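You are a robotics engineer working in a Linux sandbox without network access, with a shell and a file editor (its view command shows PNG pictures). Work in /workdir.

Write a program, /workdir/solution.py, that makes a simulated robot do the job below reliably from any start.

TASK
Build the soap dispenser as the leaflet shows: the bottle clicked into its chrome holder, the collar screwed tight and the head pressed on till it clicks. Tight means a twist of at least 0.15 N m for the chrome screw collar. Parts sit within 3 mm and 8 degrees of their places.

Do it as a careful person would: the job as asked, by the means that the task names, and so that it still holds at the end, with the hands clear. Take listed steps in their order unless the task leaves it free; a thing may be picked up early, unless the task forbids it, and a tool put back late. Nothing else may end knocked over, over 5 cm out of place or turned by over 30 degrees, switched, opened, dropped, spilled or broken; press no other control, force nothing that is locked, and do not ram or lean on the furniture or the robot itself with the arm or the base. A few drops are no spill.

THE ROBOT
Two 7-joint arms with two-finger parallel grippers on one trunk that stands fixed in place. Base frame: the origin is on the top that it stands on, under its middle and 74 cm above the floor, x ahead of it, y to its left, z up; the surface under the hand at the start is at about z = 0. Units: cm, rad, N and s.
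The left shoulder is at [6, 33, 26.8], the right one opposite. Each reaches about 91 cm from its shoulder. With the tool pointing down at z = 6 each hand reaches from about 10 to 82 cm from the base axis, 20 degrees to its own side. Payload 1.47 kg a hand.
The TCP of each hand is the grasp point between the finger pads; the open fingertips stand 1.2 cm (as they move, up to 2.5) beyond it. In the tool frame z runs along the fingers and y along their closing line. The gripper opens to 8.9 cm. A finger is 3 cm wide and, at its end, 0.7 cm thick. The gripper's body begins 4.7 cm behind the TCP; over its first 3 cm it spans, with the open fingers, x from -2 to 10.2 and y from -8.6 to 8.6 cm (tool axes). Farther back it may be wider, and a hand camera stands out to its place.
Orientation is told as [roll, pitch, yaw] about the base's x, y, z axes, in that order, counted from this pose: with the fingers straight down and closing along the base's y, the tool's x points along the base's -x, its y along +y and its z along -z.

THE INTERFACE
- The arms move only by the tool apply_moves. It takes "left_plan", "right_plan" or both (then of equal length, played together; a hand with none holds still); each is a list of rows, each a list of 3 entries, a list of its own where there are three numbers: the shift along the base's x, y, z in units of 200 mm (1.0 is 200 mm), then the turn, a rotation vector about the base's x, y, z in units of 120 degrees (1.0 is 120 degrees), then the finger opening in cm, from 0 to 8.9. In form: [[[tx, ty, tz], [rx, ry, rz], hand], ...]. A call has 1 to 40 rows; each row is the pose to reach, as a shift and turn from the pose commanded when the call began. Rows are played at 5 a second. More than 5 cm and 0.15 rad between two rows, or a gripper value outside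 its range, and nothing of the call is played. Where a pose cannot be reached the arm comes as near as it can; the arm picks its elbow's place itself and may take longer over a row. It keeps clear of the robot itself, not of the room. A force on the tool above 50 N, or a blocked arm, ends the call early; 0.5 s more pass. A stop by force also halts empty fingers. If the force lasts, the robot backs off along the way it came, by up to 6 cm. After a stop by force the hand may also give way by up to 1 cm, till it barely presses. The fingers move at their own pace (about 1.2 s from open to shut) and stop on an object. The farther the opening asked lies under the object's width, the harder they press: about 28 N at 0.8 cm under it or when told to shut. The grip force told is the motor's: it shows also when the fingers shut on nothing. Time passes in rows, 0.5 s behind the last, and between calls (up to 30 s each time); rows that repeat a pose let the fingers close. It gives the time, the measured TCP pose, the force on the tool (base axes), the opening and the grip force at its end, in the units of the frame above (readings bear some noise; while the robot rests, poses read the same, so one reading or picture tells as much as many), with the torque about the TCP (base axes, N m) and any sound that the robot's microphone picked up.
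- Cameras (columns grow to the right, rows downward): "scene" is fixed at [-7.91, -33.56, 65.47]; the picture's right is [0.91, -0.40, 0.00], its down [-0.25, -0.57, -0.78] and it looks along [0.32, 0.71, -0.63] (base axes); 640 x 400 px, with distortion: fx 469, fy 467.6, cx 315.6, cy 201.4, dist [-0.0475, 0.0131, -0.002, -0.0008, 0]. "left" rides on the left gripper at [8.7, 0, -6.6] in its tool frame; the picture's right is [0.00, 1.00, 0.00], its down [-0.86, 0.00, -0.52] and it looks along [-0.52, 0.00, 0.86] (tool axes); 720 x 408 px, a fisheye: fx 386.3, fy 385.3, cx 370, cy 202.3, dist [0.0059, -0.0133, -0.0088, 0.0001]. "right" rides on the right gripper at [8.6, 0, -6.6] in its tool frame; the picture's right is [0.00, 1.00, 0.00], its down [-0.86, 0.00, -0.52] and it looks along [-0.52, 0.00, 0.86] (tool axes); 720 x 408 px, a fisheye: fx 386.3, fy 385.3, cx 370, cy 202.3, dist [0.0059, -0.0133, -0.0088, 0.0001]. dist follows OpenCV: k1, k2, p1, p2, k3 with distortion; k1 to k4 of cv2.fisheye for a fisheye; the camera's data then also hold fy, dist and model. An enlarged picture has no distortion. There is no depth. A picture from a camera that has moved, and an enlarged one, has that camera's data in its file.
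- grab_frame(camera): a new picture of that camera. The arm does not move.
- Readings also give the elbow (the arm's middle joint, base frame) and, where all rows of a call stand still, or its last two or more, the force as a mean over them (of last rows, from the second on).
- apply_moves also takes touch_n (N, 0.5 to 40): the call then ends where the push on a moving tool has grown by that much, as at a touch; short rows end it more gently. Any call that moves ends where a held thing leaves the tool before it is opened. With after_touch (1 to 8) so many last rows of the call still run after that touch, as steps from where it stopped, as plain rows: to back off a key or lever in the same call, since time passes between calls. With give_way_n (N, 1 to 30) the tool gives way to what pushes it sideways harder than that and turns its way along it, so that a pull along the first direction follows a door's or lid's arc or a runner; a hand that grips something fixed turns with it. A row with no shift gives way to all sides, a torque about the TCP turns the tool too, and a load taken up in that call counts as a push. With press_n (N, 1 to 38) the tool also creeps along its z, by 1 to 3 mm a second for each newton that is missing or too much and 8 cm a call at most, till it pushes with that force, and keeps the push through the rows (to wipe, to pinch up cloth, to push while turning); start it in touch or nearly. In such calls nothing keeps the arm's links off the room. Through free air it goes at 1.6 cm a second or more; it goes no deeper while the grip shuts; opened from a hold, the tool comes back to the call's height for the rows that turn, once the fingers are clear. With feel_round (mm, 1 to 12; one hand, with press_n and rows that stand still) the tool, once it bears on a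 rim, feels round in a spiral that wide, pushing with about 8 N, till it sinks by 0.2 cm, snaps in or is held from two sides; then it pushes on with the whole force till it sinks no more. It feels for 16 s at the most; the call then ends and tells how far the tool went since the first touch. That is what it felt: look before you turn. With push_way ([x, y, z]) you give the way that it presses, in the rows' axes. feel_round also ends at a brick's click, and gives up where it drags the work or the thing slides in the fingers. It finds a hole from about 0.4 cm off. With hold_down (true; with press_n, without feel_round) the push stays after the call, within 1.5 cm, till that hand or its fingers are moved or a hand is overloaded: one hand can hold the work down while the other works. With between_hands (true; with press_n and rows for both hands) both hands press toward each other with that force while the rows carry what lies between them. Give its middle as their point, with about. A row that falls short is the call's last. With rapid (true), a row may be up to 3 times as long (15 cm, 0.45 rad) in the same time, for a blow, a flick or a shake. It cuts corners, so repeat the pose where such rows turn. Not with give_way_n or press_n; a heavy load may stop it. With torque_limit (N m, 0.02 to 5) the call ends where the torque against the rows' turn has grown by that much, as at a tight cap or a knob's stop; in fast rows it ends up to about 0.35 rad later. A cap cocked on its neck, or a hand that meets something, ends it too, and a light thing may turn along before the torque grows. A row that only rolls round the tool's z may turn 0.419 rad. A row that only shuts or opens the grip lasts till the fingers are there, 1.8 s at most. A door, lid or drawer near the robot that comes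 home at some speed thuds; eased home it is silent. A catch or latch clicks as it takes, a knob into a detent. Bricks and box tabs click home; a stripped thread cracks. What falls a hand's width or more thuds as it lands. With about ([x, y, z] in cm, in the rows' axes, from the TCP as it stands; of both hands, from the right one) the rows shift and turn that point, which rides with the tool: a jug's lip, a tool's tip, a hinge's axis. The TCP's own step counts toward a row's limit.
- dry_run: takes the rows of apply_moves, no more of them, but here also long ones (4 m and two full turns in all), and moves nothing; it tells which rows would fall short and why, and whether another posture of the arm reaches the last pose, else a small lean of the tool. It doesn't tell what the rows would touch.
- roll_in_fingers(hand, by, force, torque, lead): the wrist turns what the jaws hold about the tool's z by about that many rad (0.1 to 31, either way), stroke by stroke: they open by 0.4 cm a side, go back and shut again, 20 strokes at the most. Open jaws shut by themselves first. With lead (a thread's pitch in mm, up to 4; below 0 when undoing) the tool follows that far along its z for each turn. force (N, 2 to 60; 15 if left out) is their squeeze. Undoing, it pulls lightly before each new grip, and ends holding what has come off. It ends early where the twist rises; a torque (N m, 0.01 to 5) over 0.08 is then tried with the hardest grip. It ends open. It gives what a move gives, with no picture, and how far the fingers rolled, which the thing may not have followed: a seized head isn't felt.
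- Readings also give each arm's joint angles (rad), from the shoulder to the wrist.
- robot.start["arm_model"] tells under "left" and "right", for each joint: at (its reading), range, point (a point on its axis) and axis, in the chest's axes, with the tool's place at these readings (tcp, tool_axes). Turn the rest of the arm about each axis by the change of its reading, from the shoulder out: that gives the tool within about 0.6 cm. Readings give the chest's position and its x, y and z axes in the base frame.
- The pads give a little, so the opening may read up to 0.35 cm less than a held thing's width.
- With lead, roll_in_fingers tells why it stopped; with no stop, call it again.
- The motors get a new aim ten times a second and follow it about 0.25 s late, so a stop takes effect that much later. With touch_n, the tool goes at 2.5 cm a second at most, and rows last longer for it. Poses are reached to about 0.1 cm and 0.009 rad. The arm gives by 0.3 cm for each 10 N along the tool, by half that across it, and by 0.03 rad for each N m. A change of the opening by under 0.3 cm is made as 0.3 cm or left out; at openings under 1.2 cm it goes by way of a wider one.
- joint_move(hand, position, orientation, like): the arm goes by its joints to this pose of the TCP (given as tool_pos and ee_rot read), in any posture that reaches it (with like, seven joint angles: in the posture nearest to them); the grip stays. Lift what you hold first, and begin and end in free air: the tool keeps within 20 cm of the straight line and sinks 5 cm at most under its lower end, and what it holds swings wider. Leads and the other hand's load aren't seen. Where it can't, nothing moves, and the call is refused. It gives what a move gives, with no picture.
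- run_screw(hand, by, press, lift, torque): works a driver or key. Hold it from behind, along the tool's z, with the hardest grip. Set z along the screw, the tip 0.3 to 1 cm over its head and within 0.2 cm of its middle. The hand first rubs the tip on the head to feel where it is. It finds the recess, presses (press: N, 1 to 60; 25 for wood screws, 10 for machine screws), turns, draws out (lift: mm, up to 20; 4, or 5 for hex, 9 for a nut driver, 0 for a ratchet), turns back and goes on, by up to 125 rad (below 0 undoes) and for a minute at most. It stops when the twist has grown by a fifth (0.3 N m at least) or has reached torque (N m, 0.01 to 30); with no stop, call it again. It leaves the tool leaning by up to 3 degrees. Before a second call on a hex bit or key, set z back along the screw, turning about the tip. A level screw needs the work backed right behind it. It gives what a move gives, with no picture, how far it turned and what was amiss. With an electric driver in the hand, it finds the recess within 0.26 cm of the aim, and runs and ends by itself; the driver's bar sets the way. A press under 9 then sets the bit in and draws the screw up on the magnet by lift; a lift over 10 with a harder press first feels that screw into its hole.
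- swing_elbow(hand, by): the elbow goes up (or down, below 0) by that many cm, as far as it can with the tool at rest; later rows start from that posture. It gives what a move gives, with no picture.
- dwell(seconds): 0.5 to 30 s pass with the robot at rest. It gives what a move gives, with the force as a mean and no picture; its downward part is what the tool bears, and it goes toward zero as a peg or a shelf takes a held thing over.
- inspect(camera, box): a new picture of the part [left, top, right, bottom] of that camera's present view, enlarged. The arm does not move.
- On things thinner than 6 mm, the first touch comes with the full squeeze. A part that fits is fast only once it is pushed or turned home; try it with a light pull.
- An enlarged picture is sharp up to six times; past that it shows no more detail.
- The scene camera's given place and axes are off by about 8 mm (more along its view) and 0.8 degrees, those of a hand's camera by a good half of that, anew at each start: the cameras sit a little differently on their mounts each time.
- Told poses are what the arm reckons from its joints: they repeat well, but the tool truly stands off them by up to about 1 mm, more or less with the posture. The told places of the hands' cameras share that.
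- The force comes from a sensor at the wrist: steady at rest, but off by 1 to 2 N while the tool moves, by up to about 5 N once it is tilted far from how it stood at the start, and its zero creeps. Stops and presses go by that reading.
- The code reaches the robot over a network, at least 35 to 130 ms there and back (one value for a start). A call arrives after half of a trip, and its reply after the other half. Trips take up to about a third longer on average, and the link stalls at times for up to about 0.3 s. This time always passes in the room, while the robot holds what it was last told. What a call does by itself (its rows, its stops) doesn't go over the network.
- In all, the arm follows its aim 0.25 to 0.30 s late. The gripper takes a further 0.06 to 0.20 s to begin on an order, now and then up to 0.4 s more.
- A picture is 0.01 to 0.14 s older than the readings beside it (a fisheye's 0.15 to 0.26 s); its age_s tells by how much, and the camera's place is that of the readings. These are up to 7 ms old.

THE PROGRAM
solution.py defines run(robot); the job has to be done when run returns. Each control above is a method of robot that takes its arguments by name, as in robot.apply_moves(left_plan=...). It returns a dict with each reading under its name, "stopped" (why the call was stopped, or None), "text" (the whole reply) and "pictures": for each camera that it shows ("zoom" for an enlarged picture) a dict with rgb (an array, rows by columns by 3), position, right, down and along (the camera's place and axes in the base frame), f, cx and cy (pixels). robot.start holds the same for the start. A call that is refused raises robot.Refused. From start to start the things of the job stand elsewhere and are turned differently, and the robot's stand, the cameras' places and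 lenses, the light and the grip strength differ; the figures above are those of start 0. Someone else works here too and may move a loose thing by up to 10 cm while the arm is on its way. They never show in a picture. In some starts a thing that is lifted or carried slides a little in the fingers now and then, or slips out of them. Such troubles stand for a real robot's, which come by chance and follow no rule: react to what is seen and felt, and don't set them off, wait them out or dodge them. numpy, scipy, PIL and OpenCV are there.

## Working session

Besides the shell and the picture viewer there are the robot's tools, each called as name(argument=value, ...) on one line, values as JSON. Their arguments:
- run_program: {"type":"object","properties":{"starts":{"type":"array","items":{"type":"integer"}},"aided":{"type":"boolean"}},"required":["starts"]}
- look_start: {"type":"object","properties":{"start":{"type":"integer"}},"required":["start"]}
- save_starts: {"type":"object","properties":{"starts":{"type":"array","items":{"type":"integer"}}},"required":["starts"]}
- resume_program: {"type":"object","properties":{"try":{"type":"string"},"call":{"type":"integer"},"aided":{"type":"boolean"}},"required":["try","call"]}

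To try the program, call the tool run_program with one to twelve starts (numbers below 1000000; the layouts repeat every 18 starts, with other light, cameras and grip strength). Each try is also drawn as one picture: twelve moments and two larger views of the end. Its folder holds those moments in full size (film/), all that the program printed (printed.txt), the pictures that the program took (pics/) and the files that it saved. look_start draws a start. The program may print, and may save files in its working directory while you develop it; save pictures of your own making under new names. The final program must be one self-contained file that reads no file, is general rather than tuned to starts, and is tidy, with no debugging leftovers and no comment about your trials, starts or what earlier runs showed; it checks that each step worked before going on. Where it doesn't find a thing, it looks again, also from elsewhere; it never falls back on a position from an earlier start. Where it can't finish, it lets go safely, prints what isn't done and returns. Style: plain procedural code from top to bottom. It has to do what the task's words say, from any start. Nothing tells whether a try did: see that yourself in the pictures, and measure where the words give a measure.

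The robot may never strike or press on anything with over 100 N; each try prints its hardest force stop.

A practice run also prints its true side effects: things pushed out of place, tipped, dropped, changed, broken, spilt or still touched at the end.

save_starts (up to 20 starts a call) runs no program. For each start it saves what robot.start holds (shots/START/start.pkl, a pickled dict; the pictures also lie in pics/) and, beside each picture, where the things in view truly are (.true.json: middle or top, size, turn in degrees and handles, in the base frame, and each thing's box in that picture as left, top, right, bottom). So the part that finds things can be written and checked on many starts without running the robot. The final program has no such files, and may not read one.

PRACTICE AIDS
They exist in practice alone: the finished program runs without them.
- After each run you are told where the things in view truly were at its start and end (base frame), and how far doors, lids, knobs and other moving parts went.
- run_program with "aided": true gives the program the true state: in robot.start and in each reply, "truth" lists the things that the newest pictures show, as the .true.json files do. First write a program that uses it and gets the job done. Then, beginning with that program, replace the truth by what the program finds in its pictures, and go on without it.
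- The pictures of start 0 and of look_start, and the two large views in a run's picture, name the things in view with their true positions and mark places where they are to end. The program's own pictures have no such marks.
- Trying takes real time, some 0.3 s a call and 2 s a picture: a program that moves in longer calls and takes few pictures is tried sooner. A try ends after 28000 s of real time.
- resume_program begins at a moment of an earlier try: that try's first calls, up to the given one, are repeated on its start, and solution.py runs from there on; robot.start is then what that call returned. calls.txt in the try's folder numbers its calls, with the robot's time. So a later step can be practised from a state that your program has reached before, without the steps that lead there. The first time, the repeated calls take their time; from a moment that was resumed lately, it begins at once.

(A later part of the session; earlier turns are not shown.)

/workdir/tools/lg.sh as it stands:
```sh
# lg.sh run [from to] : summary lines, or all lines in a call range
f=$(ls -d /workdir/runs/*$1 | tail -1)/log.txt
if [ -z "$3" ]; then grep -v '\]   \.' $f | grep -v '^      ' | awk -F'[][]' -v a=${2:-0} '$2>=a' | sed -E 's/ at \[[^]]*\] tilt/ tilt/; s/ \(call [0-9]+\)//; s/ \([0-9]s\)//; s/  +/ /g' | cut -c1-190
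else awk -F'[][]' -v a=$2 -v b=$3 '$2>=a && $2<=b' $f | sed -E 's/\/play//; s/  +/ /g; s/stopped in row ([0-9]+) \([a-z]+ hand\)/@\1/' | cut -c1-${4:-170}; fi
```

run_program(starts=[113,114,115,116,118,120,121,122,123,124,127])

```text
start 113: the program ran to its end; ended at 1694 s after 1142 calls; force stops 0; side effects: none; picture: runs/046_start113/film.png
truly, at the start (base frame, cm): blue neck seal middle [37.1, 13.6, 0.5], turned -9.0 degrees; white pump chamber middle [26.4, 3.2, 1.3], turned -42.0 degrees; steel valve ball middle [17.9, -1.1, 2.5], turned -94.0 degrees; steel pump spring middle [26.5, 11.0, 1.3], turned 81.0 degrees; green pump piston middle [22.3, -4.2, 4.2], turned -94.0 degrees; frosted square bottle middle [29.2, 21.5, 2.9], turned 145.0 degrees; chrome screw collar middle [20.7, 32.1, 1.7], turned 86.0 degrees; chrome pump head middle [7.7, -23.0, 1.4], turned 70.0 degrees; leaflet middle [53.3, 13.8, 13.3], turned -85.0 degrees; wash bag middle [38.5, 64.1, 6.3], turned -6.0 degrees; pump parts board middle [19.8, -8.2, 4.4], turned -94.0 degrees
truly, at the end (base frame, cm): blue neck seal middle [37.1, 13.6, 0.5], turned -9.0 degrees; white pump chamber middle [34.0, -1.0, 1.0], turned 1.0 degrees; steel pump spring middle [36.2, -19.0, 1.3], turned 79.0 degrees; green pump piston middle [22.3, -4.2, 4.2], turned -94.0 degrees; frosted square bottle middle [19.8, 8.2, 6.9], turned -2.0 degrees; chrome screw collar middle [20.7, 32.1, 1.7], turned 86.0 degrees; chrome pump head middle [7.7, -23.0, 1.4], turned 70.0 degrees; wash bag middle [38.4, -41.8, 6.3], turned 6.0 degrees
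Mishap: the bottle is not on the dispenser
Mishap: the bottle is not where it was seen
Mishap: the bottle is not on the dispenser
Mishap: the bottle is not where it was seen
Mishap: the bottle is not where it was seen
Mishap: the bottle is not on the dispenser
Mishap: the bottle is not where it was seen
Mishap: the bottle is not where it was seen
Mishap: the bottle is not on the dispenser
Mishap: the bottle is not where it was seen
Not done: bottle, seal, chamber, ball, spring, piston, collar, head

start 114: the program ran to its end; ended at 851 s after 752 calls; force stops 0; side effects: none; picture: runs/046_start114/film.png
truly, at the start (base frame, cm): blue neck seal middle [28.2, -0.1, 0.5], turned -139.0 degrees; white pump chamber middle [41.0, -41.1, 1.0], turned -145.0 degrees; steel valve ball middle [17.4, -21.7, 2.5], turned -83.0 degrees; steel pump spring middle [27.0, -46.1, 1.3], turned 43.0 degrees; green pump piston middle [22.3, -24.0, 4.2], turned -83.0 degrees; frosted square bottle middle [12.4, 10.8, 2.9], turned -42.0 degrees; chrome screw collar middle [27.2, 8.2, 1.7], turned -31.0 degrees; chrome pump head middle [12.6, -2.3, 1.4], turned -66.0 degrees; leaflet middle [50.5, -1.6, 13.3], turned -90.0 degrees; wash bag middle [38.4, -61.8, 6.3], turned 6.0 degrees; pump parts board middle [20.6, -28.4, 4.4], turned -83.0 degrees
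truly, at the end (base frame, cm): blue neck seal middle [20.0, -9.0, 11.8], turned -160.0 degrees; white pump chamber middle [20.0, -9.0, 7.0], turned -111.0 degrees; steel pump spring middle [20.0, -9.0, 9.8], turned 132.0 degrees; green pump piston middle [20.0, -9.0, 14.0], turned -71.0 degrees; frosted square bottle middle [20.0, -9.0, 6.2], turned 0.0 degrees; chrome screw collar middle [20.0, -9.0, 12.0], turned -50.0 degrees; chrome pump head middle [18.3, -9.0, 17.7], turned -90.0 degrees; wash bag middle [38.5, 44.1, 6.3], turned -6.0 degrees; wash bag middle [38.4, -61.8, 6.3], turned 6.0 degrees
The dispenser is built.

start 115: the program ran to its end; ended at 1163 s after 1061 calls; force stops 0; side effects: none; picture: runs/046_start115/film.png
truly, at the start (base frame, cm): blue neck seal middle [38.4, 14.5, 0.5], turned -30.0 degrees; white pump chamber middle [23.8, 0.7, 1.0], turned 109.0 degrees; steel valve ball middle [10.6, -7.5, 2.5], turned -50.0 degrees; steel pump spring middle [8.0, 4.1, 1.3], turned -145.0 degrees; green pump piston middle [16.0, -6.7, 4.2], turned -50.0 degrees; frosted square bottle middle [31.5, 30.8, 2.9], turned -162.0 degrees; chrome screw collar middle [15.9, 22.0, 1.7], turned 84.0 degrees; chrome pump head middle [28.2, 16.6, 1.4], turned -13.0 degrees; wash bag middle [38.5, 64.1, 6.3], turned -6.0 degrees; leaflet middle [54.6, 10.8, 13.3], turned -93.0 degrees; pump parts board middle [16.9, -11.4, 4.4], turned -50.0 degrees
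truly, at the end (base frame, cm): blue neck seal middle [20.0, 11.0, 11.8], turned -51.0 degrees; white pump chamber middle [20.0, 11.0, 7.0], turned 131.0 degrees; green pump piston middle [20.0, 11.0, 14.0], turned -35.0 degrees; frosted square bottle middle [20.0, 11.0, 6.2], turned 86.0 degrees; chrome screw collar middle [20.0, 11.0, 12.0], turned 107.0 degrees; chrome pump head middle [18.3, 10.9, 17.7], turned -90.0 degrees; wash bag middle [38.4, -41.8, 6.3], turned 6.0 degrees
Mishap: the bottle is not on the dispenser
The dispenser is built.

start 116: the program ran to its end; ended at 864 s after 731 calls; force stops 0; side effects: none; picture: runs/046_start116/film.png
truly, at the start (base frame, cm): blue neck seal middle [44.1, 52.1, 0.5], turned 139.0 degrees; white pump chamber middle [19.7, 5.4, 1.0], turned -92.0 degrees; steel valve ball middle [38.6, 19.7, 2.5], turned -95.0 degrees; steel pump spring middle [13.4, 21.5, 1.3], turned 176.0 degrees; green pump piston middle [42.9, 16.6, 4.2], turned -95.0 degrees; frosted square bottle middle [33.7, 35.0, 2.9], turned 59.0 degrees; chrome screw collar middle [46.7, 33.1, 1.7], turned -178.0 degrees; chrome pump head middle [46.7, -10.3, 1.4], turned -4.0 degrees; pump parts board middle [40.4, 12.6, 4.4], turned -95.0 degrees; leaflet middle [63.6, 22.7, 13.3], turned -96.0 degrees; wash bag middle [48.5, 74.1, 6.3], turned -6.0 degrees
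truly, at the end (base frame, cm): blue neck seal middle [30.0, 21.0, 11.7], turned 77.0 degrees; white pump chamber middle [29.9, 21.0, 7.0], turned -161.0 degrees; steel valve ball middle [29.9, 21.0, 8.7], turned -119.0 degrees; steel pump spring middle [29.9, 21.0, 9.8], turned -135.0 degrees; green pump piston middle [29.9, 21.0, 14.0], turned -84.0 degrees; frosted square bottle middle [30.0, 21.0, 6.2], turned -93.0 degrees; chrome screw collar middle [30.0, 21.0, 12.0], turned 141.0 degrees; chrome pump head middle [28.2, 21.1, 17.7], turned -90.0 degrees
The dispenser is built.

start 118: the program ran to its end; ended at 906 s after 765 calls; force stops 0; side effects: none; picture: runs/046_start118/film.png
truly, at the start (base frame, cm): blue neck seal middle [27.5, -8.0, 0.5], turned -19.0 degrees; white pump chamber middle [17.5, -37.8, 1.0], turned 165.0 degrees; steel valve ball middle [28.6, -31.3, 2.5], turned -95.0 degrees; steel pump spring middle [16.4, -18.7, 1.3], turned -139.0 degrees; green pump piston middle [32.9, -34.5, 4.2], turned -95.0 degrees; frosted square bottle middle [38.2, 12.0, 2.9], turned 57.0 degrees; chrome screw collar middle [24.4, 12.5, 1.7], turned -99.0 degrees; chrome pump head middle [42.1, -49.1, 1.4], turned 94.0 degrees; pump parts board middle [30.3, -38.5, 4.4], turned -95.0 degrees; leaflet middle [62.4, -32.0, 13.3], turned -99.0 degrees; wash bag middle [48.5, 34.1, 6.3], turned -6.0 degrees
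truly, at the end (base frame, cm): blue neck seal middle [30.0, -19.0, 11.8], turned -37.0 degrees; white pump chamber middle [30.0, -19.1, 7.0], turned 177.0 degrees; steel valve ball middle [30.0, -19.1, 8.7], turned -97.0 degrees; steel pump spring middle [29.9, -19.0, 9.8], turned -74.0 degrees; green pump piston middle [30.0, -19.0, 14.0], turned -86.0 degrees; frosted square bottle middle [30.0, -19.0, 6.2], turned -4.0 degrees; chrome screw collar middle [30.0, -19.0, 12.0], turned -140.0 degrees; chrome pump head middle [28.3, -19.1, 17.7], turned -90.0 degrees; pump parts board middle [30.3, -38.5, 4.4], turned -95.0 degrees
The dispenser is built.

start 120: the program ran to its end; ended at 1037 s after 880 calls; force stops 0; side effects: none; picture: runs/046_start120/film.png
truly, at the start (base frame, cm): blue neck seal middle [9.8, 18.1, 0.5], turned -52.0 degrees; white pump chamber middle [31.2, -23.3, 1.0], turned -23.0 degrees; steel valve ball middle [16.3, -25.0, 2.5], turned -92.0 degrees; steel pump spring middle [19.8, -8.7, 1.8], turned 120.0 degrees; green pump piston middle [20.8, -27.9, 4.2], turned -92.0 degrees; frosted square bottle middle [14.8, 6.4, 2.9], turned 70.0 degrees; chrome screw collar middle [28.1, 12.9, 1.7], turned 114.0 degrees; chrome pump head middle [10.6, -8.5, 1.4], turned 130.0 degrees; leaflet middle [54.0, -19.0, 13.3], turned -84.0 degrees; wash bag middle [38.4, -61.8, 6.3], turned 6.0 degrees; pump parts board middle [18.4, -32.1, 4.4], turned -92.0 degrees
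truly, at the end (base frame, cm): white pump chamber middle [20.0, -9.0, 7.0], turned -78.0 degrees; steel pump spring middle [19.9, -8.9, 9.8], turned -62.0 degrees; green pump piston middle [20.0, -9.0, 14.0], turned -137.0 degrees; frosted square bottle middle [20.0, -9.0, 6.2], turned -2.0 degrees; chrome screw collar middle [20.0, -9.0, 12.0], turned 89.0 degrees; chrome pump head middle [18.3, -9.0, 17.7], turned -90.0 degrees; wash bag middle [38.5, 44.1, 6.3], turned -6.0 degrees; wash bag middle [38.4, -61.8, 6.3], turned 6.0 degrees
Mishap: the spring has slipped out of the fingers
The dispenser is built.

start 121: the program ran to its end; ended at 837 s after 700 calls; force stops 0; side effects: none; picture: runs/046_start121/film.png
truly, at the start (base frame, cm): blue neck seal middle [44.9, -19.1, 0.5], turned 166.0 degrees; white pump chamber middle [40.9, -53.8, 1.0], turned 88.0 degrees; steel valve ball middle [29.6, -32.0, 2.5], turned -90.0 degrees; steel pump spring middle [15.5, -16.1, 1.3], turned 60.0 degrees; green pump piston middle [34.2, -34.8, 4.2], turned -90.0 degrees; frosted square bottle middle [43.9, -32.4, 2.9], turned -80.0 degrees; chrome screw collar middle [37.5, 12.3, 1.7], turned 46.0 degrees; chrome pump head middle [20.0, -35.8, 1.4], turned -1.0 degrees; leaflet middle [63.2, -11.5, 13.3], turned -86.0 degrees; wash bag middle [48.4, -71.8, 6.3], turned 6.0 degrees; pump parts board middle [32.0, -39.0, 4.4], turned -90.0 degrees; wash bag middle [48.5, 34.1, 6.3], turned -6.0 degrees
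truly, at the end (base frame, cm): blue neck seal middle [30.0, -19.0, 11.7], turned 171.0 degrees; white pump chamber middle [30.1, -19.0, 7.0], turned -31.0 degrees; steel valve ball middle [30.1, -19.0, 8.7], turned -52.0 degrees; steel pump spring middle [30.0, -19.0, 9.8], turned 69.0 degrees; green pump piston middle [30.0, -19.0, 14.0], turned -50.0 degrees; frosted square bottle middle [30.0, -19.0, 6.2], turned 86.0 degrees; chrome screw collar middle [30.0, -19.0, 12.0], turned -9.0 degrees; chrome pump head middle [28.4, -19.0, 17.7], turned -89.0 degrees; pump parts board middle [32.0, -39.0, 4.4], turned -90.0 degrees
The dispenser is built.

start 122: the program ran to its end; ended at 900 s after 731 calls; force stops 0; side effects: none; picture: runs/046_start122/film.png
truly, at the start (base frame, cm): blue neck seal middle [23.5, 15.3, 0.5], turned -152.0 degrees; white pump chamber middle [25.1, -21.5, 1.8], turned 24.0 degrees; steel valve ball middle [18.8, -13.2, 2.5], turned -57.0 degrees; steel pump spring middle [36.1, 12.9, 1.3], turned 99.0 degrees; green pump piston middle [24.1, -13.1, 4.2], turned -57.0 degrees; frosted square bottle middle [21.0, 24.0, 2.9], turned -23.0 degrees; chrome screw collar middle [31.0, 36.3, 1.7], turned -125.0 degrees; chrome pump head middle [40.0, 19.3, 1.4], turned 9.0 degrees; leaflet middle [58.0, 5.2, 13.3], turned -86.0 degrees; pump parts board middle [24.6, -17.8, 4.4], turned -57.0 degrees; wash bag middle [43.5, 59.1, 6.3], turned -6.0 degrees
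truly, at the end (base frame, cm): blue neck seal middle [25.0, 6.1, 11.8], turned -169.0 degrees; white pump chamber middle [25.0, 6.0, 7.0], turned -57.0 degrees; steel valve ball middle [25.0, 6.0, 8.7], turned -54.0 degrees; steel pump spring middle [24.9, 6.1, 9.8], turned 91.0 degrees; green pump piston middle [25.0, 6.0, 14.0], turned -45.0 degrees; frosted square bottle middle [25.0, 6.1, 6.2], turned -2.0 degrees; chrome screw collar middle [25.0, 6.1, 12.0], turned 171.0 degrees; chrome pump head middle [23.3, 6.1, 17.7], turned -91.0 degrees; wash bag middle [43.4, -46.8, 6.3], turned 6.0 degrees; wash bag middle [43.5, 59.1, 6.3], turned -6.0 degrees
The dispenser is built.

start 123: the program ran to its end; ended at 1099 s after 1109 calls; force stops 0; side effects: none; picture: runs/046_start123/film.png
truly, at the start (base frame, cm): blue neck seal middle [30.5, -6.0, 0.5], turned -176.0 degrees; white pump chamber middle [49.7, -42.4, 1.0], turned -34.0 degrees; steel valve ball middle [27.6, -33.7, 2.5], turned -84.0 degrees; steel pump spring middle [15.8, -31.1, 1.3], turned -63.0 degrees; green pump piston middle [32.5, -35.9, 4.2], turned -84.0 degrees; frosted square bottle middle [14.6, -10.1, 2.9], turned -178.0 degrees; chrome screw collar middle [48.5, -11.3, 1.7], turned -8.0 degrees; chrome pump head middle [44.8, -25.7, 1.4], turned -121.0 degrees; leaflet middle [64.0, -8.2, 13.3], turned -86.0 degrees; pump parts board middle [30.8, -40.4, 4.4], turned -84.0 degrees; wash bag middle [48.4, -71.8, 6.3], turned 6.0 degrees
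truly, at the end (base frame, cm): blue neck seal middle [30.0, -19.1, 11.7], turned 168.0 degrees; white pump chamber middle [30.0, -19.1, 7.0], turned -129.0 degrees; steel valve ball middle [30.0, -19.1, 8.7], turned 75.0 degrees; steel pump spring middle [30.0, -19.2, 9.8], turned -66.0 degrees; green pump piston middle [30.0, -19.1, 14.0], turned -81.0 degrees; frosted square bottle middle [30.0, -19.1, 6.2], turned -2.0 degrees; chrome screw collar middle [30.0, -19.1, 12.0], turned -25.0 degrees; chrome pump head middle [28.3, -19.1, 17.7], turned -92.0 degrees; pump parts board middle [30.8, -40.3, 4.4], turned -84.0 degrees
Mishap: the bottle does not go in as it is held
The dispenser is built.

start 124: the program ran to its end; ended at 1232 s after 1006 calls; force stops 0; side effects: none; picture: runs/046_start124/film.png
truly, at the start (base frame, cm): blue neck seal middle [29.7, 0.9, 0.5], turned 93.0 degrees; white pump chamber middle [22.3, 11.0, 1.0], turned -61.0 degrees; steel valve ball middle [17.4, -4.9, 2.5], turned -111.0 degrees; steel pump spring middle [35.9, -28.9, 1.3], turned 95.0 degrees; green pump piston middle [20.7, -9.2, 4.2], turned -111.0 degrees; frosted square bottle middle [17.6, 13.6, 2.9], turned 113.0 degrees; chrome screw collar middle [28.7, 31.0, 1.7], turned -38.0 degrees; chrome pump head middle [30.1, 10.2, 1.4], turned 170.0 degrees; leaflet middle [58.5, 1.0, 13.3], turned -89.0 degrees; wash bag middle [43.5, 59.1, 6.3], turned -6.0 degrees
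truly, at the end (base frame, cm): blue neck seal middle [25.1, 5.9, 11.7], turned 93.0 degrees; white pump chamber middle [25.1, 5.9, 7.0], turned -40.0 degrees; steel valve ball middle [25.1, 5.9, 8.7], turned -51.0 degrees; steel pump spring middle [25.1, 5.9, 9.8], turned 160.0 degrees; green pump piston middle [25.1, 5.9, 14.0], turned -97.0 degrees; frosted square bottle middle [25.1, 5.9, 6.2], turned -90.0 degrees; chrome screw collar middle [25.1, 5.9, 12.0], turned -59.0 degrees; chrome pump head middle [23.4, 6.0, 17.7], turned -91.0 degrees; wash bag middle [43.4, -46.8, 6.3], turned 6.0 degrees; wash bag middle [43.5, 59.1, 6.3], turned -6.0 degrees
Mishap: the bottle has slipped out of the fingers
The dispenser is built.

start 127: the program ran to its end; ended at 955 s after 802 calls; force stops 0; side effects: none; picture: runs/046_start127/film.png
truly, at the start (base frame, cm): blue neck seal middle [41.7, 24.3, 0.5], turned -21.0 degrees; white pump chamber middle [31.0, 20.4, 2.6], turned -128.0 degrees; steel valve ball middle [15.4, 11.0, 2.5], turned -82.0 degrees; steel pump spring middle [23.5, 14.4, 0.8], turned 106.0 degrees; green pump piston middle [20.4, 8.9, 4.2], turned -82.0 degrees; frosted square bottle middle [39.2, 37.9, 2.9], turned -94.0 degrees; chrome screw collar middle [38.8, 15.5, 1.7], turned 153.0 degrees; chrome pump head middle [30.5, 6.9, 1.4], turned -51.0 degrees; leaflet middle [60.2, 15.4, 13.3], turned -95.0 degrees; wash bag middle [48.5, 74.1, 6.3], turned -6.0 degrees; wash bag middle [48.4, -31.8, 6.3], turned 6.0 degrees; pump parts board middle [18.8, 4.4, 4.4], turned -82.0 degrees
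truly, at the end (base frame, cm): blue neck seal middle [30.0, 21.0, 11.8], turned -40.0 degrees; white pump chamber middle [30.0, 21.0, 7.0], turned -167.0 degrees; steel valve ball middle [30.0, 21.0, 8.7], turned -34.0 degrees; steel pump spring middle [30.1, 21.0, 9.8], turned -50.0 degrees; green pump piston middle [30.0, 21.0, 14.0], turned -98.0 degrees; frosted square bottle middle [30.0, 21.0, 6.2], turned -94.0 degrees; chrome screw collar middle [30.0, 21.0, 12.0], turned 153.0 degrees; chrome pump head middle [28.3, 21.0, 17.7], turned -91.0 degrees
The dispenser is built.
```

View /workdir/runs/046_start113/film.png

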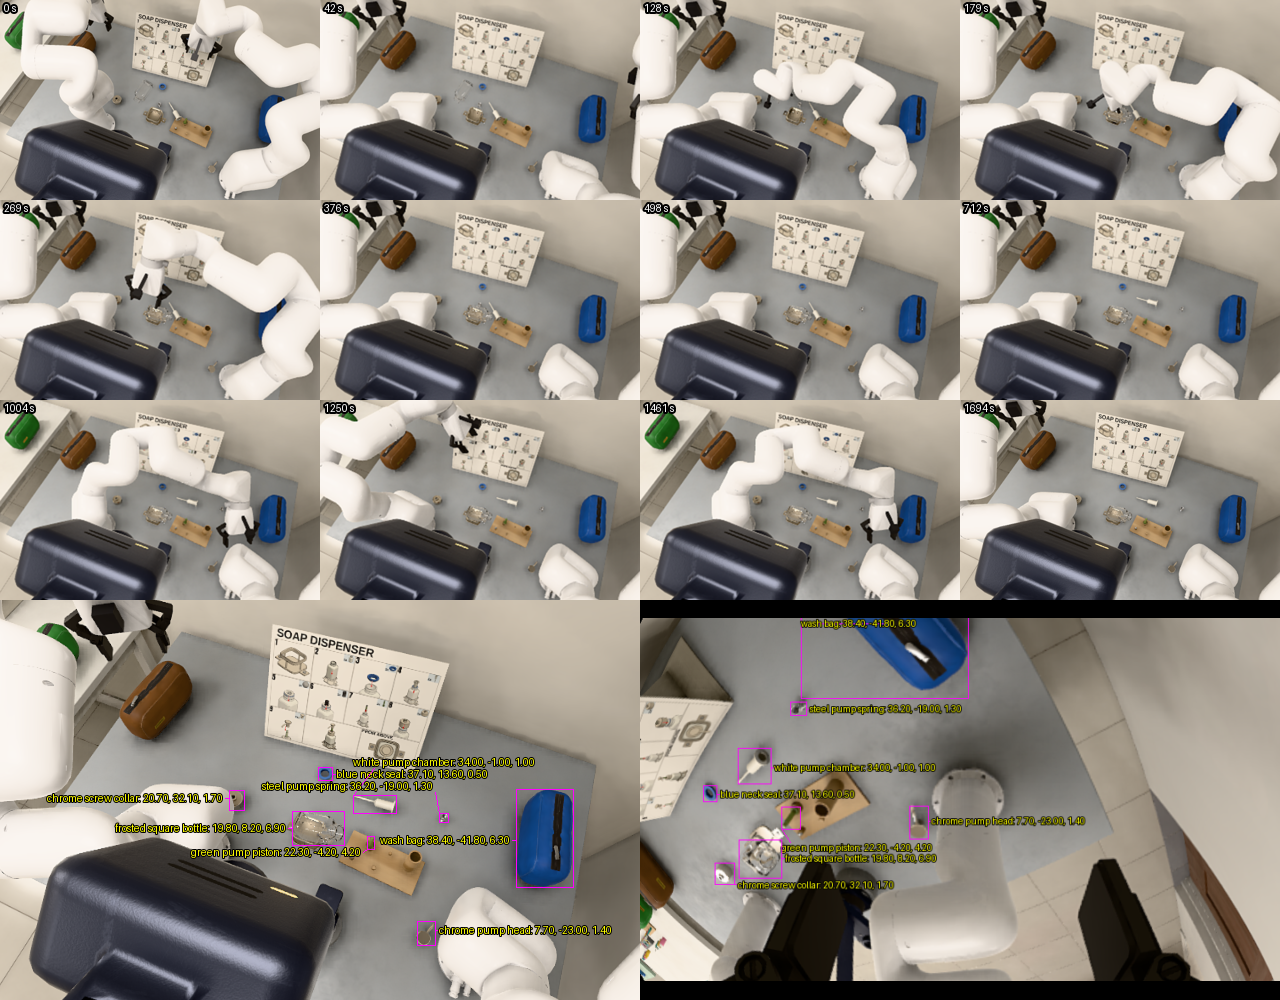

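```bash
cd /workdir && bash tools/lg.sh 046_start113 | head -50; grep -A12 "survey" runs/046_start113/log.txt | grep "^      " | head -12
```

```text
[19] fit_mount left 0.57
[35] fit_mount right 0.63
[35] survey 
[45] plan_grasp chamber goalz 6.2 left pitch 80 width 2.22 merit 1.21 at [24.28 0.95 3.74] way [0. 0. 8.]
[57] plan_grasp spring goalz 11.8 left pitch -10 width 1.58 merit 1.54 at [26.98 11.01 3.63] way [0. 0. 8.] (20s)
[74] plan_grasp bottle goalz 0.6 right pitch 70 width 5.8 merit 1.48 at [28.23 21.62 3.7 ] way [0. 0. 8.]
[83] find_near score 0.38 bottle tilt 90.0
[88] close_in bottle True last score [0.38]
[90] note_load in tool [-0.19 -0.01 0.97] bottle tilt 90.0
[93] measure_load scores [0.56] in tool [-0.19 -0.01 0.97] bottle tilt 89.9
[104] aim score [0.22] spot [19.97 10.99 0. ] holder tilt 0.0
[105] measure_load scores [0.53] in tool [-0.2 -0.02 0.98] bottle tilt 0.1
[108] lower bottle True bottom [19.99 10.95 0.64]
[127] see_on_dispenser score [0.15 0.21] bottle tilt 16.2
[143] press_on top 9.69 clicks 0 pops 0
[157] PRINT Mishap: the bottle is not on the dispenser
[181] survey 
[258] comb_table bottle tilt 90.5 (13s)
[270] plan_grasp chamber goalz 6.2 left pitch 80 width 2.22 merit 1.21 at [24.27 0.99 3.74] way [0. 0. 8.]
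[282] plan_grasp spring goalz 11.8 left pitch -10 width 1.58 merit 1.53 at [27.24 11. 3.59] way [0. 0. 8.] (19s)
[282] plan_grasp bottle goalz 0.6 NONE (19s)
[290] find_near score 0.27 bottle tilt 85.0
[293] plan_grasp bottle goalz 0.6 NONE (18s)
[293] plan_grasp bottle goalz 2.9 NONE (18s)
[293] plan_grasp bottle goalz 0.1 NONE (13s)
[303] plan_grasp spring goalz 0.0 right pitch 0 width 1.58 merit 1.87 at [26.88 10.99 2.99] way [0. 0. 8.] (24s)
[311] find_near score 0.36 spring tilt 0.0
[316] close_in spring True last score [0.36]
[318] note_load in tool [-0.45 0.01 1.8 ] spring tilt 0.1
[321] measure_load scores [0.58] in tool [-0.45 0.01 1.8 ] spring tilt 0.1
[327] measure_load scores [0.57] in tool [-0.45 0.01 1.8 ] spring tilt 0.2
[335] plan_grasp bottle goalz 0.6 NONE (14s)
[344] find_near score 0.22 bottle tilt 85.0
[347] plan_grasp bottle goalz 0.6 NONE (19s)
[347] plan_grasp bottle goalz 2.9 NONE (24s)
[347] plan_grasp bottle goalz 0.1 NONE (17s)
[356] plan_grasp chamber goalz 0.4 left pitch 90 width 2.22 merit 1.79 at [24.87 0.7 3.82] way [0. 0. 8.]
[364] find_near score 0.59 chamber tilt 78.2
[369] close_in chamber True last score [0.59]
[371] note_load in tool [-3.32 -0.02 2.07] chamber tilt 78.7
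[374] measure_load scores [0.54] in tool [-3.32 -0.02 2.07] chamber tilt 78.7
[381] measure_load scores [0.5] in tool [-3.32 -0.02 2.07] chamber tilt 83.0
[389] plan_grasp bottle goalz 0.6 NONE (18s)
[397] find_near score 0.09 bottle tilt 85.0
[397] PRINT Mishap: the bottle is not where it was seen
[412] see_on_dispenser score [0.12 0.21] bottle tilt 16.4
[427] press_on top 9.81 clicks 0 pops 0
[439] PRINT Mishap: the bottle is not on the dispenser
[464] survey 
[540] comb_table bottle tilt 90.0 (16s)
      holder at [19.91 11.05  1.94] tilt 0.0
      leaflet at [53.33 13.84 13.25] tilt 0.0
      board at [19.68 -8.06  4.4 ] tilt 0.0
      seal at [36.93 13.68  0.45] tilt 0.0
      collar at [20.62 32.18  1.7 ] tilt 0.0
      chamber at [26.27  3.2   1.18] tilt 79.7
      head at [  7.58 -23.01   1.4 ] tilt 0.0
      bottle at [28.78 21.54  2.89] tilt 90.0
      piston at [22.17 -4.03  4.2 ] tilt 0.0
      spring at [26.43 11.01  1.25] tilt 0.0
      ball at [17.79 -0.91  2.45] tilt 0.0
      bags 363 (34s)
```

```bash
cd /workdir && bash tools/lg.sh 046_start113 104 146 170; echo; bash tools/lg.sh 046_start115 | head -32
```

```text
[104] . glide/move r [20.8, 11.07, 14.11] F [1.6, -2.0, -3.8] Mz -0.28 o 5.8 27.3 
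[104] aim score [0.22] spot [19.97 10.99 0. ] holder at [19.97 10.99 1.94] tilt 0.0 (1s)
[105] measure_load scores [0.53] in tool [-0.2 -0.02 0.98] bottle at [19.95 11.06 13.59] tilt 0.1 (0s)
[106] . lower/move r [20.77, 10.98, 11.55] F [1.7, -1.9, -4.1] Mz -0.26 o 5.8 28.0 {'touch_n': 4} 
[107] . lower/move r [20.82, 11.07, 10.67] F [1.4, -1.9, -3.9] Mz -0.25 o 5.8 27.1 {'touch_n': 4} 
[108] . lower/move r [20.84, 10.95, 6.86] F [1.7, -1.7, -3.9] Mz -0.27 o 5.8 27.3 {'touch_n': 2.5} 
[108] lower bottle True bottom [19.99 10.95 0.64] (0s)
[109] . let_go/grip r [20.84, 10.96, 6.87] F [1.6, -1.9, -1.9] Mz -0.27 o 6.28 0.0 
[110] . let_go/grip r [20.84, 10.96, 6.86] F [1.6, -1.8, -2.0] Mz -0.26 o 6.76 0.0 
[111] . glide/move r [20.8, 10.99, 14.05] F [1.7, -1.9, -2.1] Mz -0.26 o 6.76 0.1 
[112] . go/grip r [20.82, 11.01, 14.07] F [1.5, -1.6, -1.7] Mz -0.2 o 3.53 25.4 
[115] . glide/move r [20.76, 10.98, 22.69] F [1.5, -2.0, -2.0] Mz -0.27 o 2.56 0.1 @4: the held thing left the tool; the commanded 
[116] . glide/move r [20.84, 10.97, 29.98] F [1.6, -1.9, -2.1] Mz -0.26 o 2.56 0.0 
[117] . go_to_any/travel/swing r [19.97, 11.05, 30.02] F [0.3, 0.0, 0.0] Mz 0.01 o 2.56 0.0 
[119] . glide/move r [19.92, 10.98, 18.47] F [0.2, -0.1, 0.4] Mz 0.01 o 2.56 0.1 
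[122] . glide/move r [23.99, 6.91, 18.42] F [0.3, 0.0, 0.2] Mz 0.0 o 2.56 0.2 
[126] . glide/move r [22.01, 4.97, 18.47] F [0.2, 0.0, 0.1] Mz 0.01 o 2.56 0.1 
[127] see_on_dispenser score [0.15 0.21] bottle at [20.51 10.52 4.18] tilt 16.2 (1s)
[128] . glide/move r [19.91, 11.01, 18.46] F [0.2, -0.3, 0.0] Mz 0.01 o 2.56 0.0 
[129] . come_down/move r [20.02, 10.96, 16.17] F [-0.1, -0.1, 0.4] Mz 0.0 o 2.56 0.3 {'touch_n': 4} 
[130] . come_down/move r [19.88, 10.91, 15.43] F [0.2, -0.3, 0.2] Mz -0.01 o 2.56 0.1 {'touch_n': 4} 
[131] . come_down/move r [19.97, 11.07, 15.19] F [0.0, 0.0, 0.1] Mz 0.02 o 2.56 0.1 {'touch_n': 4} 
[132] . press_on/move r [20.0, 11.1, 14.0] F [-0.1, -0.2, 0.2] Mz 0.0 o 2.56 0.1 {'touch_n': 3} 
[133] . press_on/press r [19.97, 11.09, 13.79] F [0.0, 0.2, 0.3] Mz 0.0 o 2.56 0.0 
[134] . press_on/press r [20.02, 10.99, 13.56] F [0.1, 0.2, 0.2] Mz 0.01 o 2.56 0.0 
[135] . press_on/press r [20.0, 11.19, 13.43] F [0.1, 0.1, 0.0] Mz 0.0 o 2.56 0.1 
[136] . press_on/press r [20.06, 11.08, 13.19] F [0.0, -0.1, 0.2] Mz 0.01 o 2.56 0.1 
[137] . press_on/press r [19.92, 11.16, 13.0] F [0.1, -0.2, 0.1] Mz 0.0 o 2.56 0.1 
[138] . press_on/press r [20.05, 11.07, 12.78] F [0.0, 0.0, 0.0] Mz 0.02 o 2.56 0.1 
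[139] . press_on/press r [20.05, 11.07, 12.54] F [0.1, -0.2, 0.0] Mz 0.0 o 2.56 0.0 
[140] . press_on/press r [19.95, 11.1, 12.44] F [0.1, -0.1, 0.0] Mz 0.0 o 2.56 0.1 
[141] . press_on/press r [19.96, 11.1, 12.2] F [-0.1, 0.2, 0.4] Mz 0.0 o 2.56 0.1 
[142] . press_on/press r [19.96, 11.11, 12.22] F [0.0, 0.0, 0.2] Mz 0.01 o 2.56 0.0 
[143] . glide/move r [19.99, 10.94, 18.41] F [0.1, -0.1, -0.2] Mz 0.01 o 2.56 0.0 
[143] press_on top 9.69 clicks 0 pops 0 (0s)
[146] . glide/move r [19.93, 11.02, 30.1] F [0.0, -0.1, 0.1] Mz 0.01 o 2.56 0.2 

[19] fit_mount left 0.49
[35] fit_mount right 0.56
[35] survey 
[45] plan_grasp chamber goalz 6.2 left pitch 80 width 2.22 merit 1.26 at [20.84 -0.4 3.02] way [0. 0. 8.]
[57] plan_grasp spring goalz 11.8 right pitch -30 width 1.58 merit 1.21 at [7.96 4.14 3.75] way [1.04 1.79 7.73] (18s)
[93] plan_grasp collar goalz 11.0 right pitch -20 width 4.55 merit 1.61 at [15.58 21.96 3.08] way [0. 0. 8.] (16s)
[102] plan_grasp head goalz 16.9 right pitch 0 width 3.12 merit 2.21 at [28.58 18.04 3.89] way [0. 0. 8.] (20s)
[119] plan_grasp bottle goalz 0.6 right pitch 70 width 5.8 merit 1.48 at [30.73 30.76 3.84] way [0. 0. 8.]
[126] find_near score 0.38 bottle tilt 90.0
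[131] close_in bottle True last score [0.38]
[133] note_load in tool [-0.1 0.05 1.07] bottle tilt 90.0
[136] measure_load scores [0.56] in tool [-0.1 0.05 1.07] bottle tilt 89.9
[145] aim score [0.32] spot [19.97 10.93 0. ] holder tilt 0.0
[146] measure_load scores [0.52] in tool [-0.1 0.05 1.07] bottle tilt 0.1
[151] lower bottle True bottom [19.94 10.99 2.04]
[173] PRINT Mishap: the bottle is not on the dispenser
[197] survey 
[207] plan_grasp chamber goalz 6.2 left pitch 80 width 2.22 merit 1.23 at [20.81 -0.44 3.02] way [0. 0. 8.]
[219] plan_grasp spring goalz 11.8 right pitch -30 width 1.58 merit 1.16 at [7.98 4.15 3.75] way [1.04 1.79 7.73] (16s)
[261] plan_grasp collar goalz 11.0 right pitch -20 width 4.55 merit 1.61 at [15.59 22. 3.08] way [0. 0. 8.] (16s)
[270] plan_grasp head goalz 16.9 right pitch 0 width 3.12 merit 2.20 at [28.57 18.04 3.89] way [0. 0. 8.] (21s)
[290] plan_grasp bottle goalz 0.6 NONE
[298] find_near score 0.24 bottle tilt 90.0
[321] plan_grasp bottle goalz 0.6 NONE
[330] plan_grasp bottle goalz 2.9 right pitch 90 width 5.8 merit 2.17 at [11.9 14.79 3.86] way [0. 0. 8.]
[333] REFUSED joint_move it found no way there; nothing moved
[334] REFUSED joint_move it found no way there; nothing moved
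[336] REFUSED joint_move it found no way there; nothing moved
[337] REFUSED joint_move it found no way there; nothing moved
[342] find_near score 0.35 bottle tilt 90.0
[347] close_in bottle True last score [0.35]
[349] note_load in tool [ 1.19 -0.01 0.95] bottle tilt 90.0
```

```bash
cd /workdir && bash tools/lg.sh 046_start115 147 161 150; echo; bash tools/lg.sh 046_start123 | head -48 | cut -c1-130; echo; grep -H "go/grip\|survey/grip" runs/04[0-6]_start*/log.txt | awk '{for(i=1;i<=NF;i++) if($i=="o" && $(i+2)>3 && $(i+1)>0.3) print}' | sed -E 's/  +/ /g' | cut -c1-150
```

```text
 collar at [15.9 21.78 1.7 ] tilt 0.0
 piston at [15.87 -6.8 4.2 ] tilt 0.0
[147] . lower/move r [20.93, 10.89, 11.62] F [-0.5, -0.3, -5.6] Mz -0.03 o 5.8 25.0 {'touch_n': 4} 
[148] . lower/move r [20.94, 10.95, 10.56] F [-0.6, -0.7, -5.7] Mz -0.08 o 5.8 25.2 {'touch_n': 4} 
[149] . lower/move r [20.91, 10.92, 8.43] F [-0.4, 0.9, -6.2] Mz -0.09 o 5.8 25.0 {'touch_n': 2.5} @22: TOUCH as 
[150] . lower/press r [20.94, 10.95, 8.19] F [-0.2, 0.3, -5.6] Mz -0.07 o 5.8 24.9 
[151] . lower/press r [20.92, 10.95, 8.2] F [-0.2, -0.1, -5.7] Mz -0.08 o 5.8 24.9 
[151] lower bottle True bottom [19.94 10.99 2.04] (0s)
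[152] . let_go/grip r [20.92, 10.95, 8.21] F [-0.2, -0.7, -3.6] Mz -0.07 o 6.29 0.1 
[153] . let_go/grip r [20.92, 10.95, 8.2] F [-0.2, -0.6, -3.6] Mz -0.07 o 6.76 0.0 
[154] . glide/move r [20.98, 10.84, 14.02] F [-0.9, -0.4, -3.7] Mz -0.04 o 6.76 0.0 
[155] . go/grip r [20.99, 10.89, 14.06] F [-0.9, 0.3, -2.9] Mz -0.09 o 3.56 26.9 
[157] . go_to_any/travel/swing r [21.45, 11.59, 26.14] F [-0.7, 0.5, 0.3] Mz 0.04 o 2.55 0.1 stopped (right hand): the held thing left the tool; the c
[159] . glide/move r [19.67, 6.47, 41.24] F [-0.9, -0.4, -3.6] Mz -0.03 o 2.55 0.0 
[160] . park/travel/swing r [26.01, -45.02, 45.02] F [0.1, 0.3, 0.2] Mz 0.01 o 2.55 0.0 
[161] . go/grip l [26.03, 45.02, 45.03] F [0.0, -0.2, 0.1] Mz 0.02 o 2.55 0.0 
 collar at [15.91 21.82 1.7 ] tilt 0.0
 piston at [15.81 -6.78 4.2 ] tilt 0.0

[20] fit_mount left 0.59
[36] fit_mount right 0.54
[36] survey 
[46] plan_grasp seal goalz 11.8 right pitch 0 width 3.8 merit 2.02 at [30.34 -5.95 2.8 ] way [0. 0. 8.]
[70] plan_grasp bottle goalz 0.6 NONE
[78] find_near score 0.32 bottle tilt 90.0
[105] plan_grasp bottle goalz 0.6 NONE
[114] plan_grasp bottle goalz 2.9 left pitch 90 width 5.8 merit 2.21 at [16.98 -8.82 3.86] way [0. 0. 8.]
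[122] find_near score 0.29 bottle tilt 90.0
[127] close_in bottle True last score [0.29]
[129] note_load in tool [2.66 0.03 0.96] bottle tilt 90.0
[132] measure_load scores [0.44] in tool [2.66 0.03 0.96] bottle tilt 90.0
[139] measure_load scores [0.41] in tool [2.66 0.03 0.96] bottle tilt 89.9
[156] plan_grasp bottle goalz 0.6 left pitch 60 width 5.8 merit 1.63 at [38.03 3.65 3.89] way [0. 0. 8.]
[163] find_near score 0.41 bottle tilt 90.0
[168] close_in bottle False last score [0.41]
[181] plan_grasp bottle goalz 0.6 left pitch 60 width 5.8 merit 1.63 at [38.09 3.66 3.89] way [0. 0. 8.]
[188] find_near score -0.01 bottle tilt 90.0
[199] find_near score 0.34 bottle tilt 90.0
[199] close_in bottle False last score [0.34]
[211] plan_grasp bottle goalz 0.6 right pitch -50 width 5.8 merit 1.56 at [30.02 1.98 3.9 ] way [0. 0. 8.]
[221] find_near score 0.34 bottle tilt 90.0
[226] close_in bottle True last score [0.34]
[228] note_load in tool [ 0.33 -0.01 1.59] bottle tilt 90.0
[231] measure_load scores [0.56] in tool [ 0.33 -0.01 1.59] bottle tilt 89.9
[236] REFUSED joint_move it found no way there; nothing moved
[239] REFUSED joint_move it found no way there; nothing moved
[240] REFUSED joint_move it found no way there; nothing moved
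[243] REFUSED joint_move it found no way there; nothing moved
[244] measure_load scores [0.46] in tool [ 0.34 -0.01 1.58] bottle tilt 102.3
[246] REFUSED joint_move it found no way there; nothing moved
[249] REFUSED joint_move it found no way there; nothing moved
[250] REFUSED joint_move it found no way there; nothing moved
[252] REFUSED joint_move it found no way there; nothing moved
[253] REFUSED joint_move it found no way there; nothing moved
[257] REFUSED joint_move it found no way there; nothing moved
[258] REFUSED joint_move it found no way there; nothing moved
[261] REFUSED joint_move it found no way there; nothing moved
[264] REFUSED joint_move it found no way there; nothing moved
[266] REFUSED joint_move it found no way there; nothing moved
[270] REFUSED joint_move it found no way there; nothing moved
[274] REFUSED joint_move it found no way there; nothing moved
[276] REFUSED joint_move it found no way there; nothing moved
[277] measure_load scores [0.48] in tool [ 0.34 -0.01 1.58] bottle tilt 102.2
[279] REFUSED joint_move it found no way there; nothing moved
[281] REFUSED joint_move it found no way there; nothing moved
[284] REFUSED joint_move it found no way there; nothing moved
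[288] REFUSED joint_move it found no way there; nothing moved

runs/041_start46/log.txt:[104] . go/grip/play r [29.83, -18.45, 13.96] F [1.2, -0.7, 3.0] Mz -0.05 o 3.52 22.9 
runs/046_start113/log.txt:[112] . go/grip/play r [20.82, 11.01, 14.07] F [1.5, -1.6, -1.7] Mz -0.2 o 3.53 25.4 
runs/046_start115/log.txt:[155] . go/grip/play r [20.99, 10.89, 14.06] F [-0.9, 0.3, -2.9] Mz -0.09 o 3.56 26.9 
```

```bash
cd /workdir && bash tools/lg.sh 046_start123 229 345 135 | grep -v "^ " | grep -v REFUSED | head -40; echo; grep -H -B1 "slipped" runs/0[34]*_start*/log.txt | grep -v "^--" | sed -E 's/  +/ /g; s/runs.//; s/.log.txt//; s/F \[[^]]*\] Mz [^ ]*//; s/stopped.*//; s/.*Mishap: the/    /' | paste - - | cut -c1-170
```

```text
[229] . pick_up/move r [29.96, 1.88, 7.88] F [0.4, 0.2, -2.7] Mz 0.03 o 5.8 27.9 {'touch_n': 10} 
[230] . glide/move r [29.89, 1.88, 11.97] F [0.4, 0.1, -2.7] Mz 0.03 o 5.8 27.4 
[231] measure_load scores [0.56] in tool [ 0.33 -0.01 1.59] bottle at [30.04 3.14 10.96] tilt 89.9 (0s)
[234] . glide/move r [30.0, 1.87, 29.97] F [0.4, 0.4, -2.7] Mz 0.03 o 5.8 28.1 
[235] . carry/travel/swing r [39.14, 6.64, 27.25] F [0.5, 0.3, -2.7] Mz 0.04 o 5.8 28.4 
[238] . glide/move r [39.14, 6.74, 27.27] F [0.5, 0.2, -2.7] Mz 0.04 o 5.8 27.6 
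[242] . glide/move r [39.12, 6.64, 27.22] F [0.5, 0.2, -2.5] Mz 0.04 o 5.8 27.6 
[244] measure_load scores [0.46] in tool [ 0.34 -0.01 1.58] bottle at [39.56 8.05 26.57] tilt 102.3 (0s)
[248] . glide/move r [39.15, 6.68, 30.04] F [0.5, -0.1, -2.5] Mz 0.06 o 5.8 27.5 
[251] . carry/travel/swing r [42.1, 8.52, 46.48] F [0.7, 0.5, -2.8] Mz 0.05 o 5.8 27.8 
[254] . carry/travel/swing r [39.17, 6.68, 30.03] F [0.3, -0.7, -2.8] Mz 0.07 o 5.8 27.4 
[256] . glide/move r [39.12, 6.59, 27.23] F [1.0, 0.6, -2.7] Mz 0.08 o 5.8 28.0 
[260] . glide/move r [39.22, 6.82, 27.24] F [0.3, 0.1, -2.6] Mz 0.03 o 5.8 27.4 
[263] . glide/move r [39.06, 6.68, 30.03] F [0.5, -0.1, -3.0] Mz 0.05 o 5.8 27.9 
[265] . carry/travel/swing r [42.12, 8.46, 46.5] F [0.7, 0.6, -3.2] Mz 0.04 o 5.8 28.3 
[267] . carry/travel/swing r [39.1, 6.62, 29.87] F [0.5, 0.1, -2.9] Mz 0.05 o 5.8 27.1 
[269] . glide/move r [39.24, 6.74, 18.07] F [0.8, 0.4, -2.6] Mz 0.07 o 5.8 27.0 
[272] . glide/move r [39.18, 6.63, 30.07] F [0.6, 0.0, -3.5] Mz 0.04 o 5.8 27.9 
[273] . carry/travel/swing r [42.1, 8.48, 46.45] F [0.8, 0.1, -2.9] Mz 0.07 o 5.8 28.0 
[275] . carry/travel/swing r [39.17, 6.63, 29.96] F [0.8, 0.7, -3.2] Mz 0.04 o 5.8 27.6 
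[277] measure_load scores [0.48] in tool [ 0.34 -0.01 1.58] bottle at [39.62 8.04 29.3 ] tilt 102.2 (0s)
[280] . carry/travel/swing r [39.18, 6.65, 29.99] F [0.5, 0.2, -2.7] Mz 0.04 o 5.8 27.9 
[283] . glide/move r [39.23, 6.7, 17.95] F [0.5, 0.7, -2.9] Mz 0.02 o 5.8 28.0 
[286] . glide/move r [39.26, 6.59, 30.01] F [0.6, 0.4, -2.2] Mz 0.04 o 5.8 27.7 
[287] . carry/travel/swing r [32.0, -0.8, 41.99] F [0.7, 0.4, -2.8] Mz 0.05 o 5.8 27.1 
[289] . carry/travel/swing r [41.15, 8.24, 48.89] F [0.4, 0.6, -2.6] Mz 0.01 o 5.8 28.1 
[291] . carry/travel/swing r [42.07, 8.54, 46.42] F [0.5, 0.2, -2.7] Mz 0.04 o 5.8 27.9 
[293] . carry/travel/swing r [39.13, 6.64, 29.96] F [0.7, 0.3, -3.0] Mz 0.05 o 5.8 27.4 
[294] PRINT Mishap: the bottle does not go in as it is held
[295] measure_load scores [0.49] in tool [ 0.35 -0.01 1.58] bottle at [39.57 8.06 29.32] tilt 102.4 (0s)
[299] . carry/travel/swing r [39.15, 6.67, 29.96] F [0.3, 0.1, -2.6] Mz 0.02 o 5.8 27.2 
[303] . carry/travel/swing r [39.22, 6.63, 30.04] F [0.5, 0.2, -2.4] Mz 0.03 o 5.8 28.2 
[306] . carry/travel/swing r [39.22, 6.64, 29.96] F [0.5, 0.2, -2.6] Mz 0.04 o 5.8 27.9 
[308] measure_load scores [0.5] in tool [ 0.35 -0.01 1.58] bottle at [39.66 8.06 29.32] tilt 102.4 (0s)
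[311] . carry/travel/swing r [39.22, 6.64, 29.97] F [0.7, 0.3, -2.7] Mz 0.05 o 5.8 27.5 
[313] measure_load scores [0.5] in tool [ 0.35 -0.01 1.58] bottle at [39.66 8.06 29.33] tilt 102.4 (0s)
[318] . carry/travel/swing r [39.22, 6.64, 29.97] F [0.5, 0.2, -2.6] Mz 0.04 o 5.8 26.9 
[321] . carry/travel/swing r [39.22, 6.64, 29.97] F [0.6, 0.2, -2.6] Mz 0.04 o 5.8 27.6 
[324] . carry/travel/swing r [39.22, 6.64, 29.97] F [0.6, 0.2, -2.6] Mz 0.05 o 5.8 27.4 
[327] . carry/travel/swing r [39.23, 6.65, 30.01] F [0.6, 0.4, -2.6] Mz 0.04 o 5.8 27.5 

031_start13-[597] . lower/press/play l [30.34, -19.29, 15.58]  o 2.12 4.6 {'press_n': 3} 	031_start13:[597] PRINT Trying again: the head has slipped out of the fingers
031_start8-[393] . glide/move/play l [13.35, 21.5, 10.97]  o 1.12 0.1 	031_start8:[393] PRINT Trying again: the spring has slipped out of the fingers
034_start3-[200] PRINT Trying again: 	034_start3:[200] PRINT Trying again: the chamber has slipped out of the fingers
036_start0-[58] . glide/move/play l [24.06, 42.06, 11.62]  o 4.76 0.1 	     bottle has slipped out of the fingers
039_start14-[81] . carry/travel/swing l [25.81, 19.57, 19.51]  o 4.96 0.0 	     bottle has slipped out of the fingers
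040_start18-[282] . glide/move/play r [21.41, 24.97, 18.7]  o 3.48 0.0 	     seal has slipped out of the fingers
041_start37-[534] . glide/move/play l [38.71, 15.63, 10.8]  o 4.56 3.1 	     collar has slipped out of the fingers
042_start70-[113] . pick_up/move/play r [23.77, 11.89, 5.7]  o 0.19 0.0 {'touch_n': 10} 	     chamber has slipped out of the fingers
043_start70-[519] . pick_up/move/play r [28.82, 30.93, 5.74]  o 3.68 0.0 {'touch_n': 10} 	     collar has slipped out of the fingers
043_start76-[104] . glide/move/play l [33.04, 3.71, 6.08]  o 0.2 0.1 	     chamber has slipped out of the fingers
043_start88-[268] . carry/travel/swing r [27.83, 12.42, 37.68]  o 3.43 0.1 	     seal has slipped out of the fingers
045_start106-[125] . glide/move/play r [18.13, 10.6, 11.61]  o 2.05 1.1 	     chamber has slipped out of the fingers
045_start93-[171] . pick_up/move/play r [32.94, -8.37, 6.62]  o 3.52 0.1 {'touch_n': 10} 	     seal has slipped out of the fingers
046_start120-[496] . carry/travel/swing l [33.81, 9.2, 30.47]  o 1.12 0.1 	     spring has slipped out of the fingers
046_start124-[206] . pick_up/move/play r [35.95, -10.49, 7.92]  o 5.12 2.5 {'touch_n': 10} 	     bottle has slipped out of the fingers
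```

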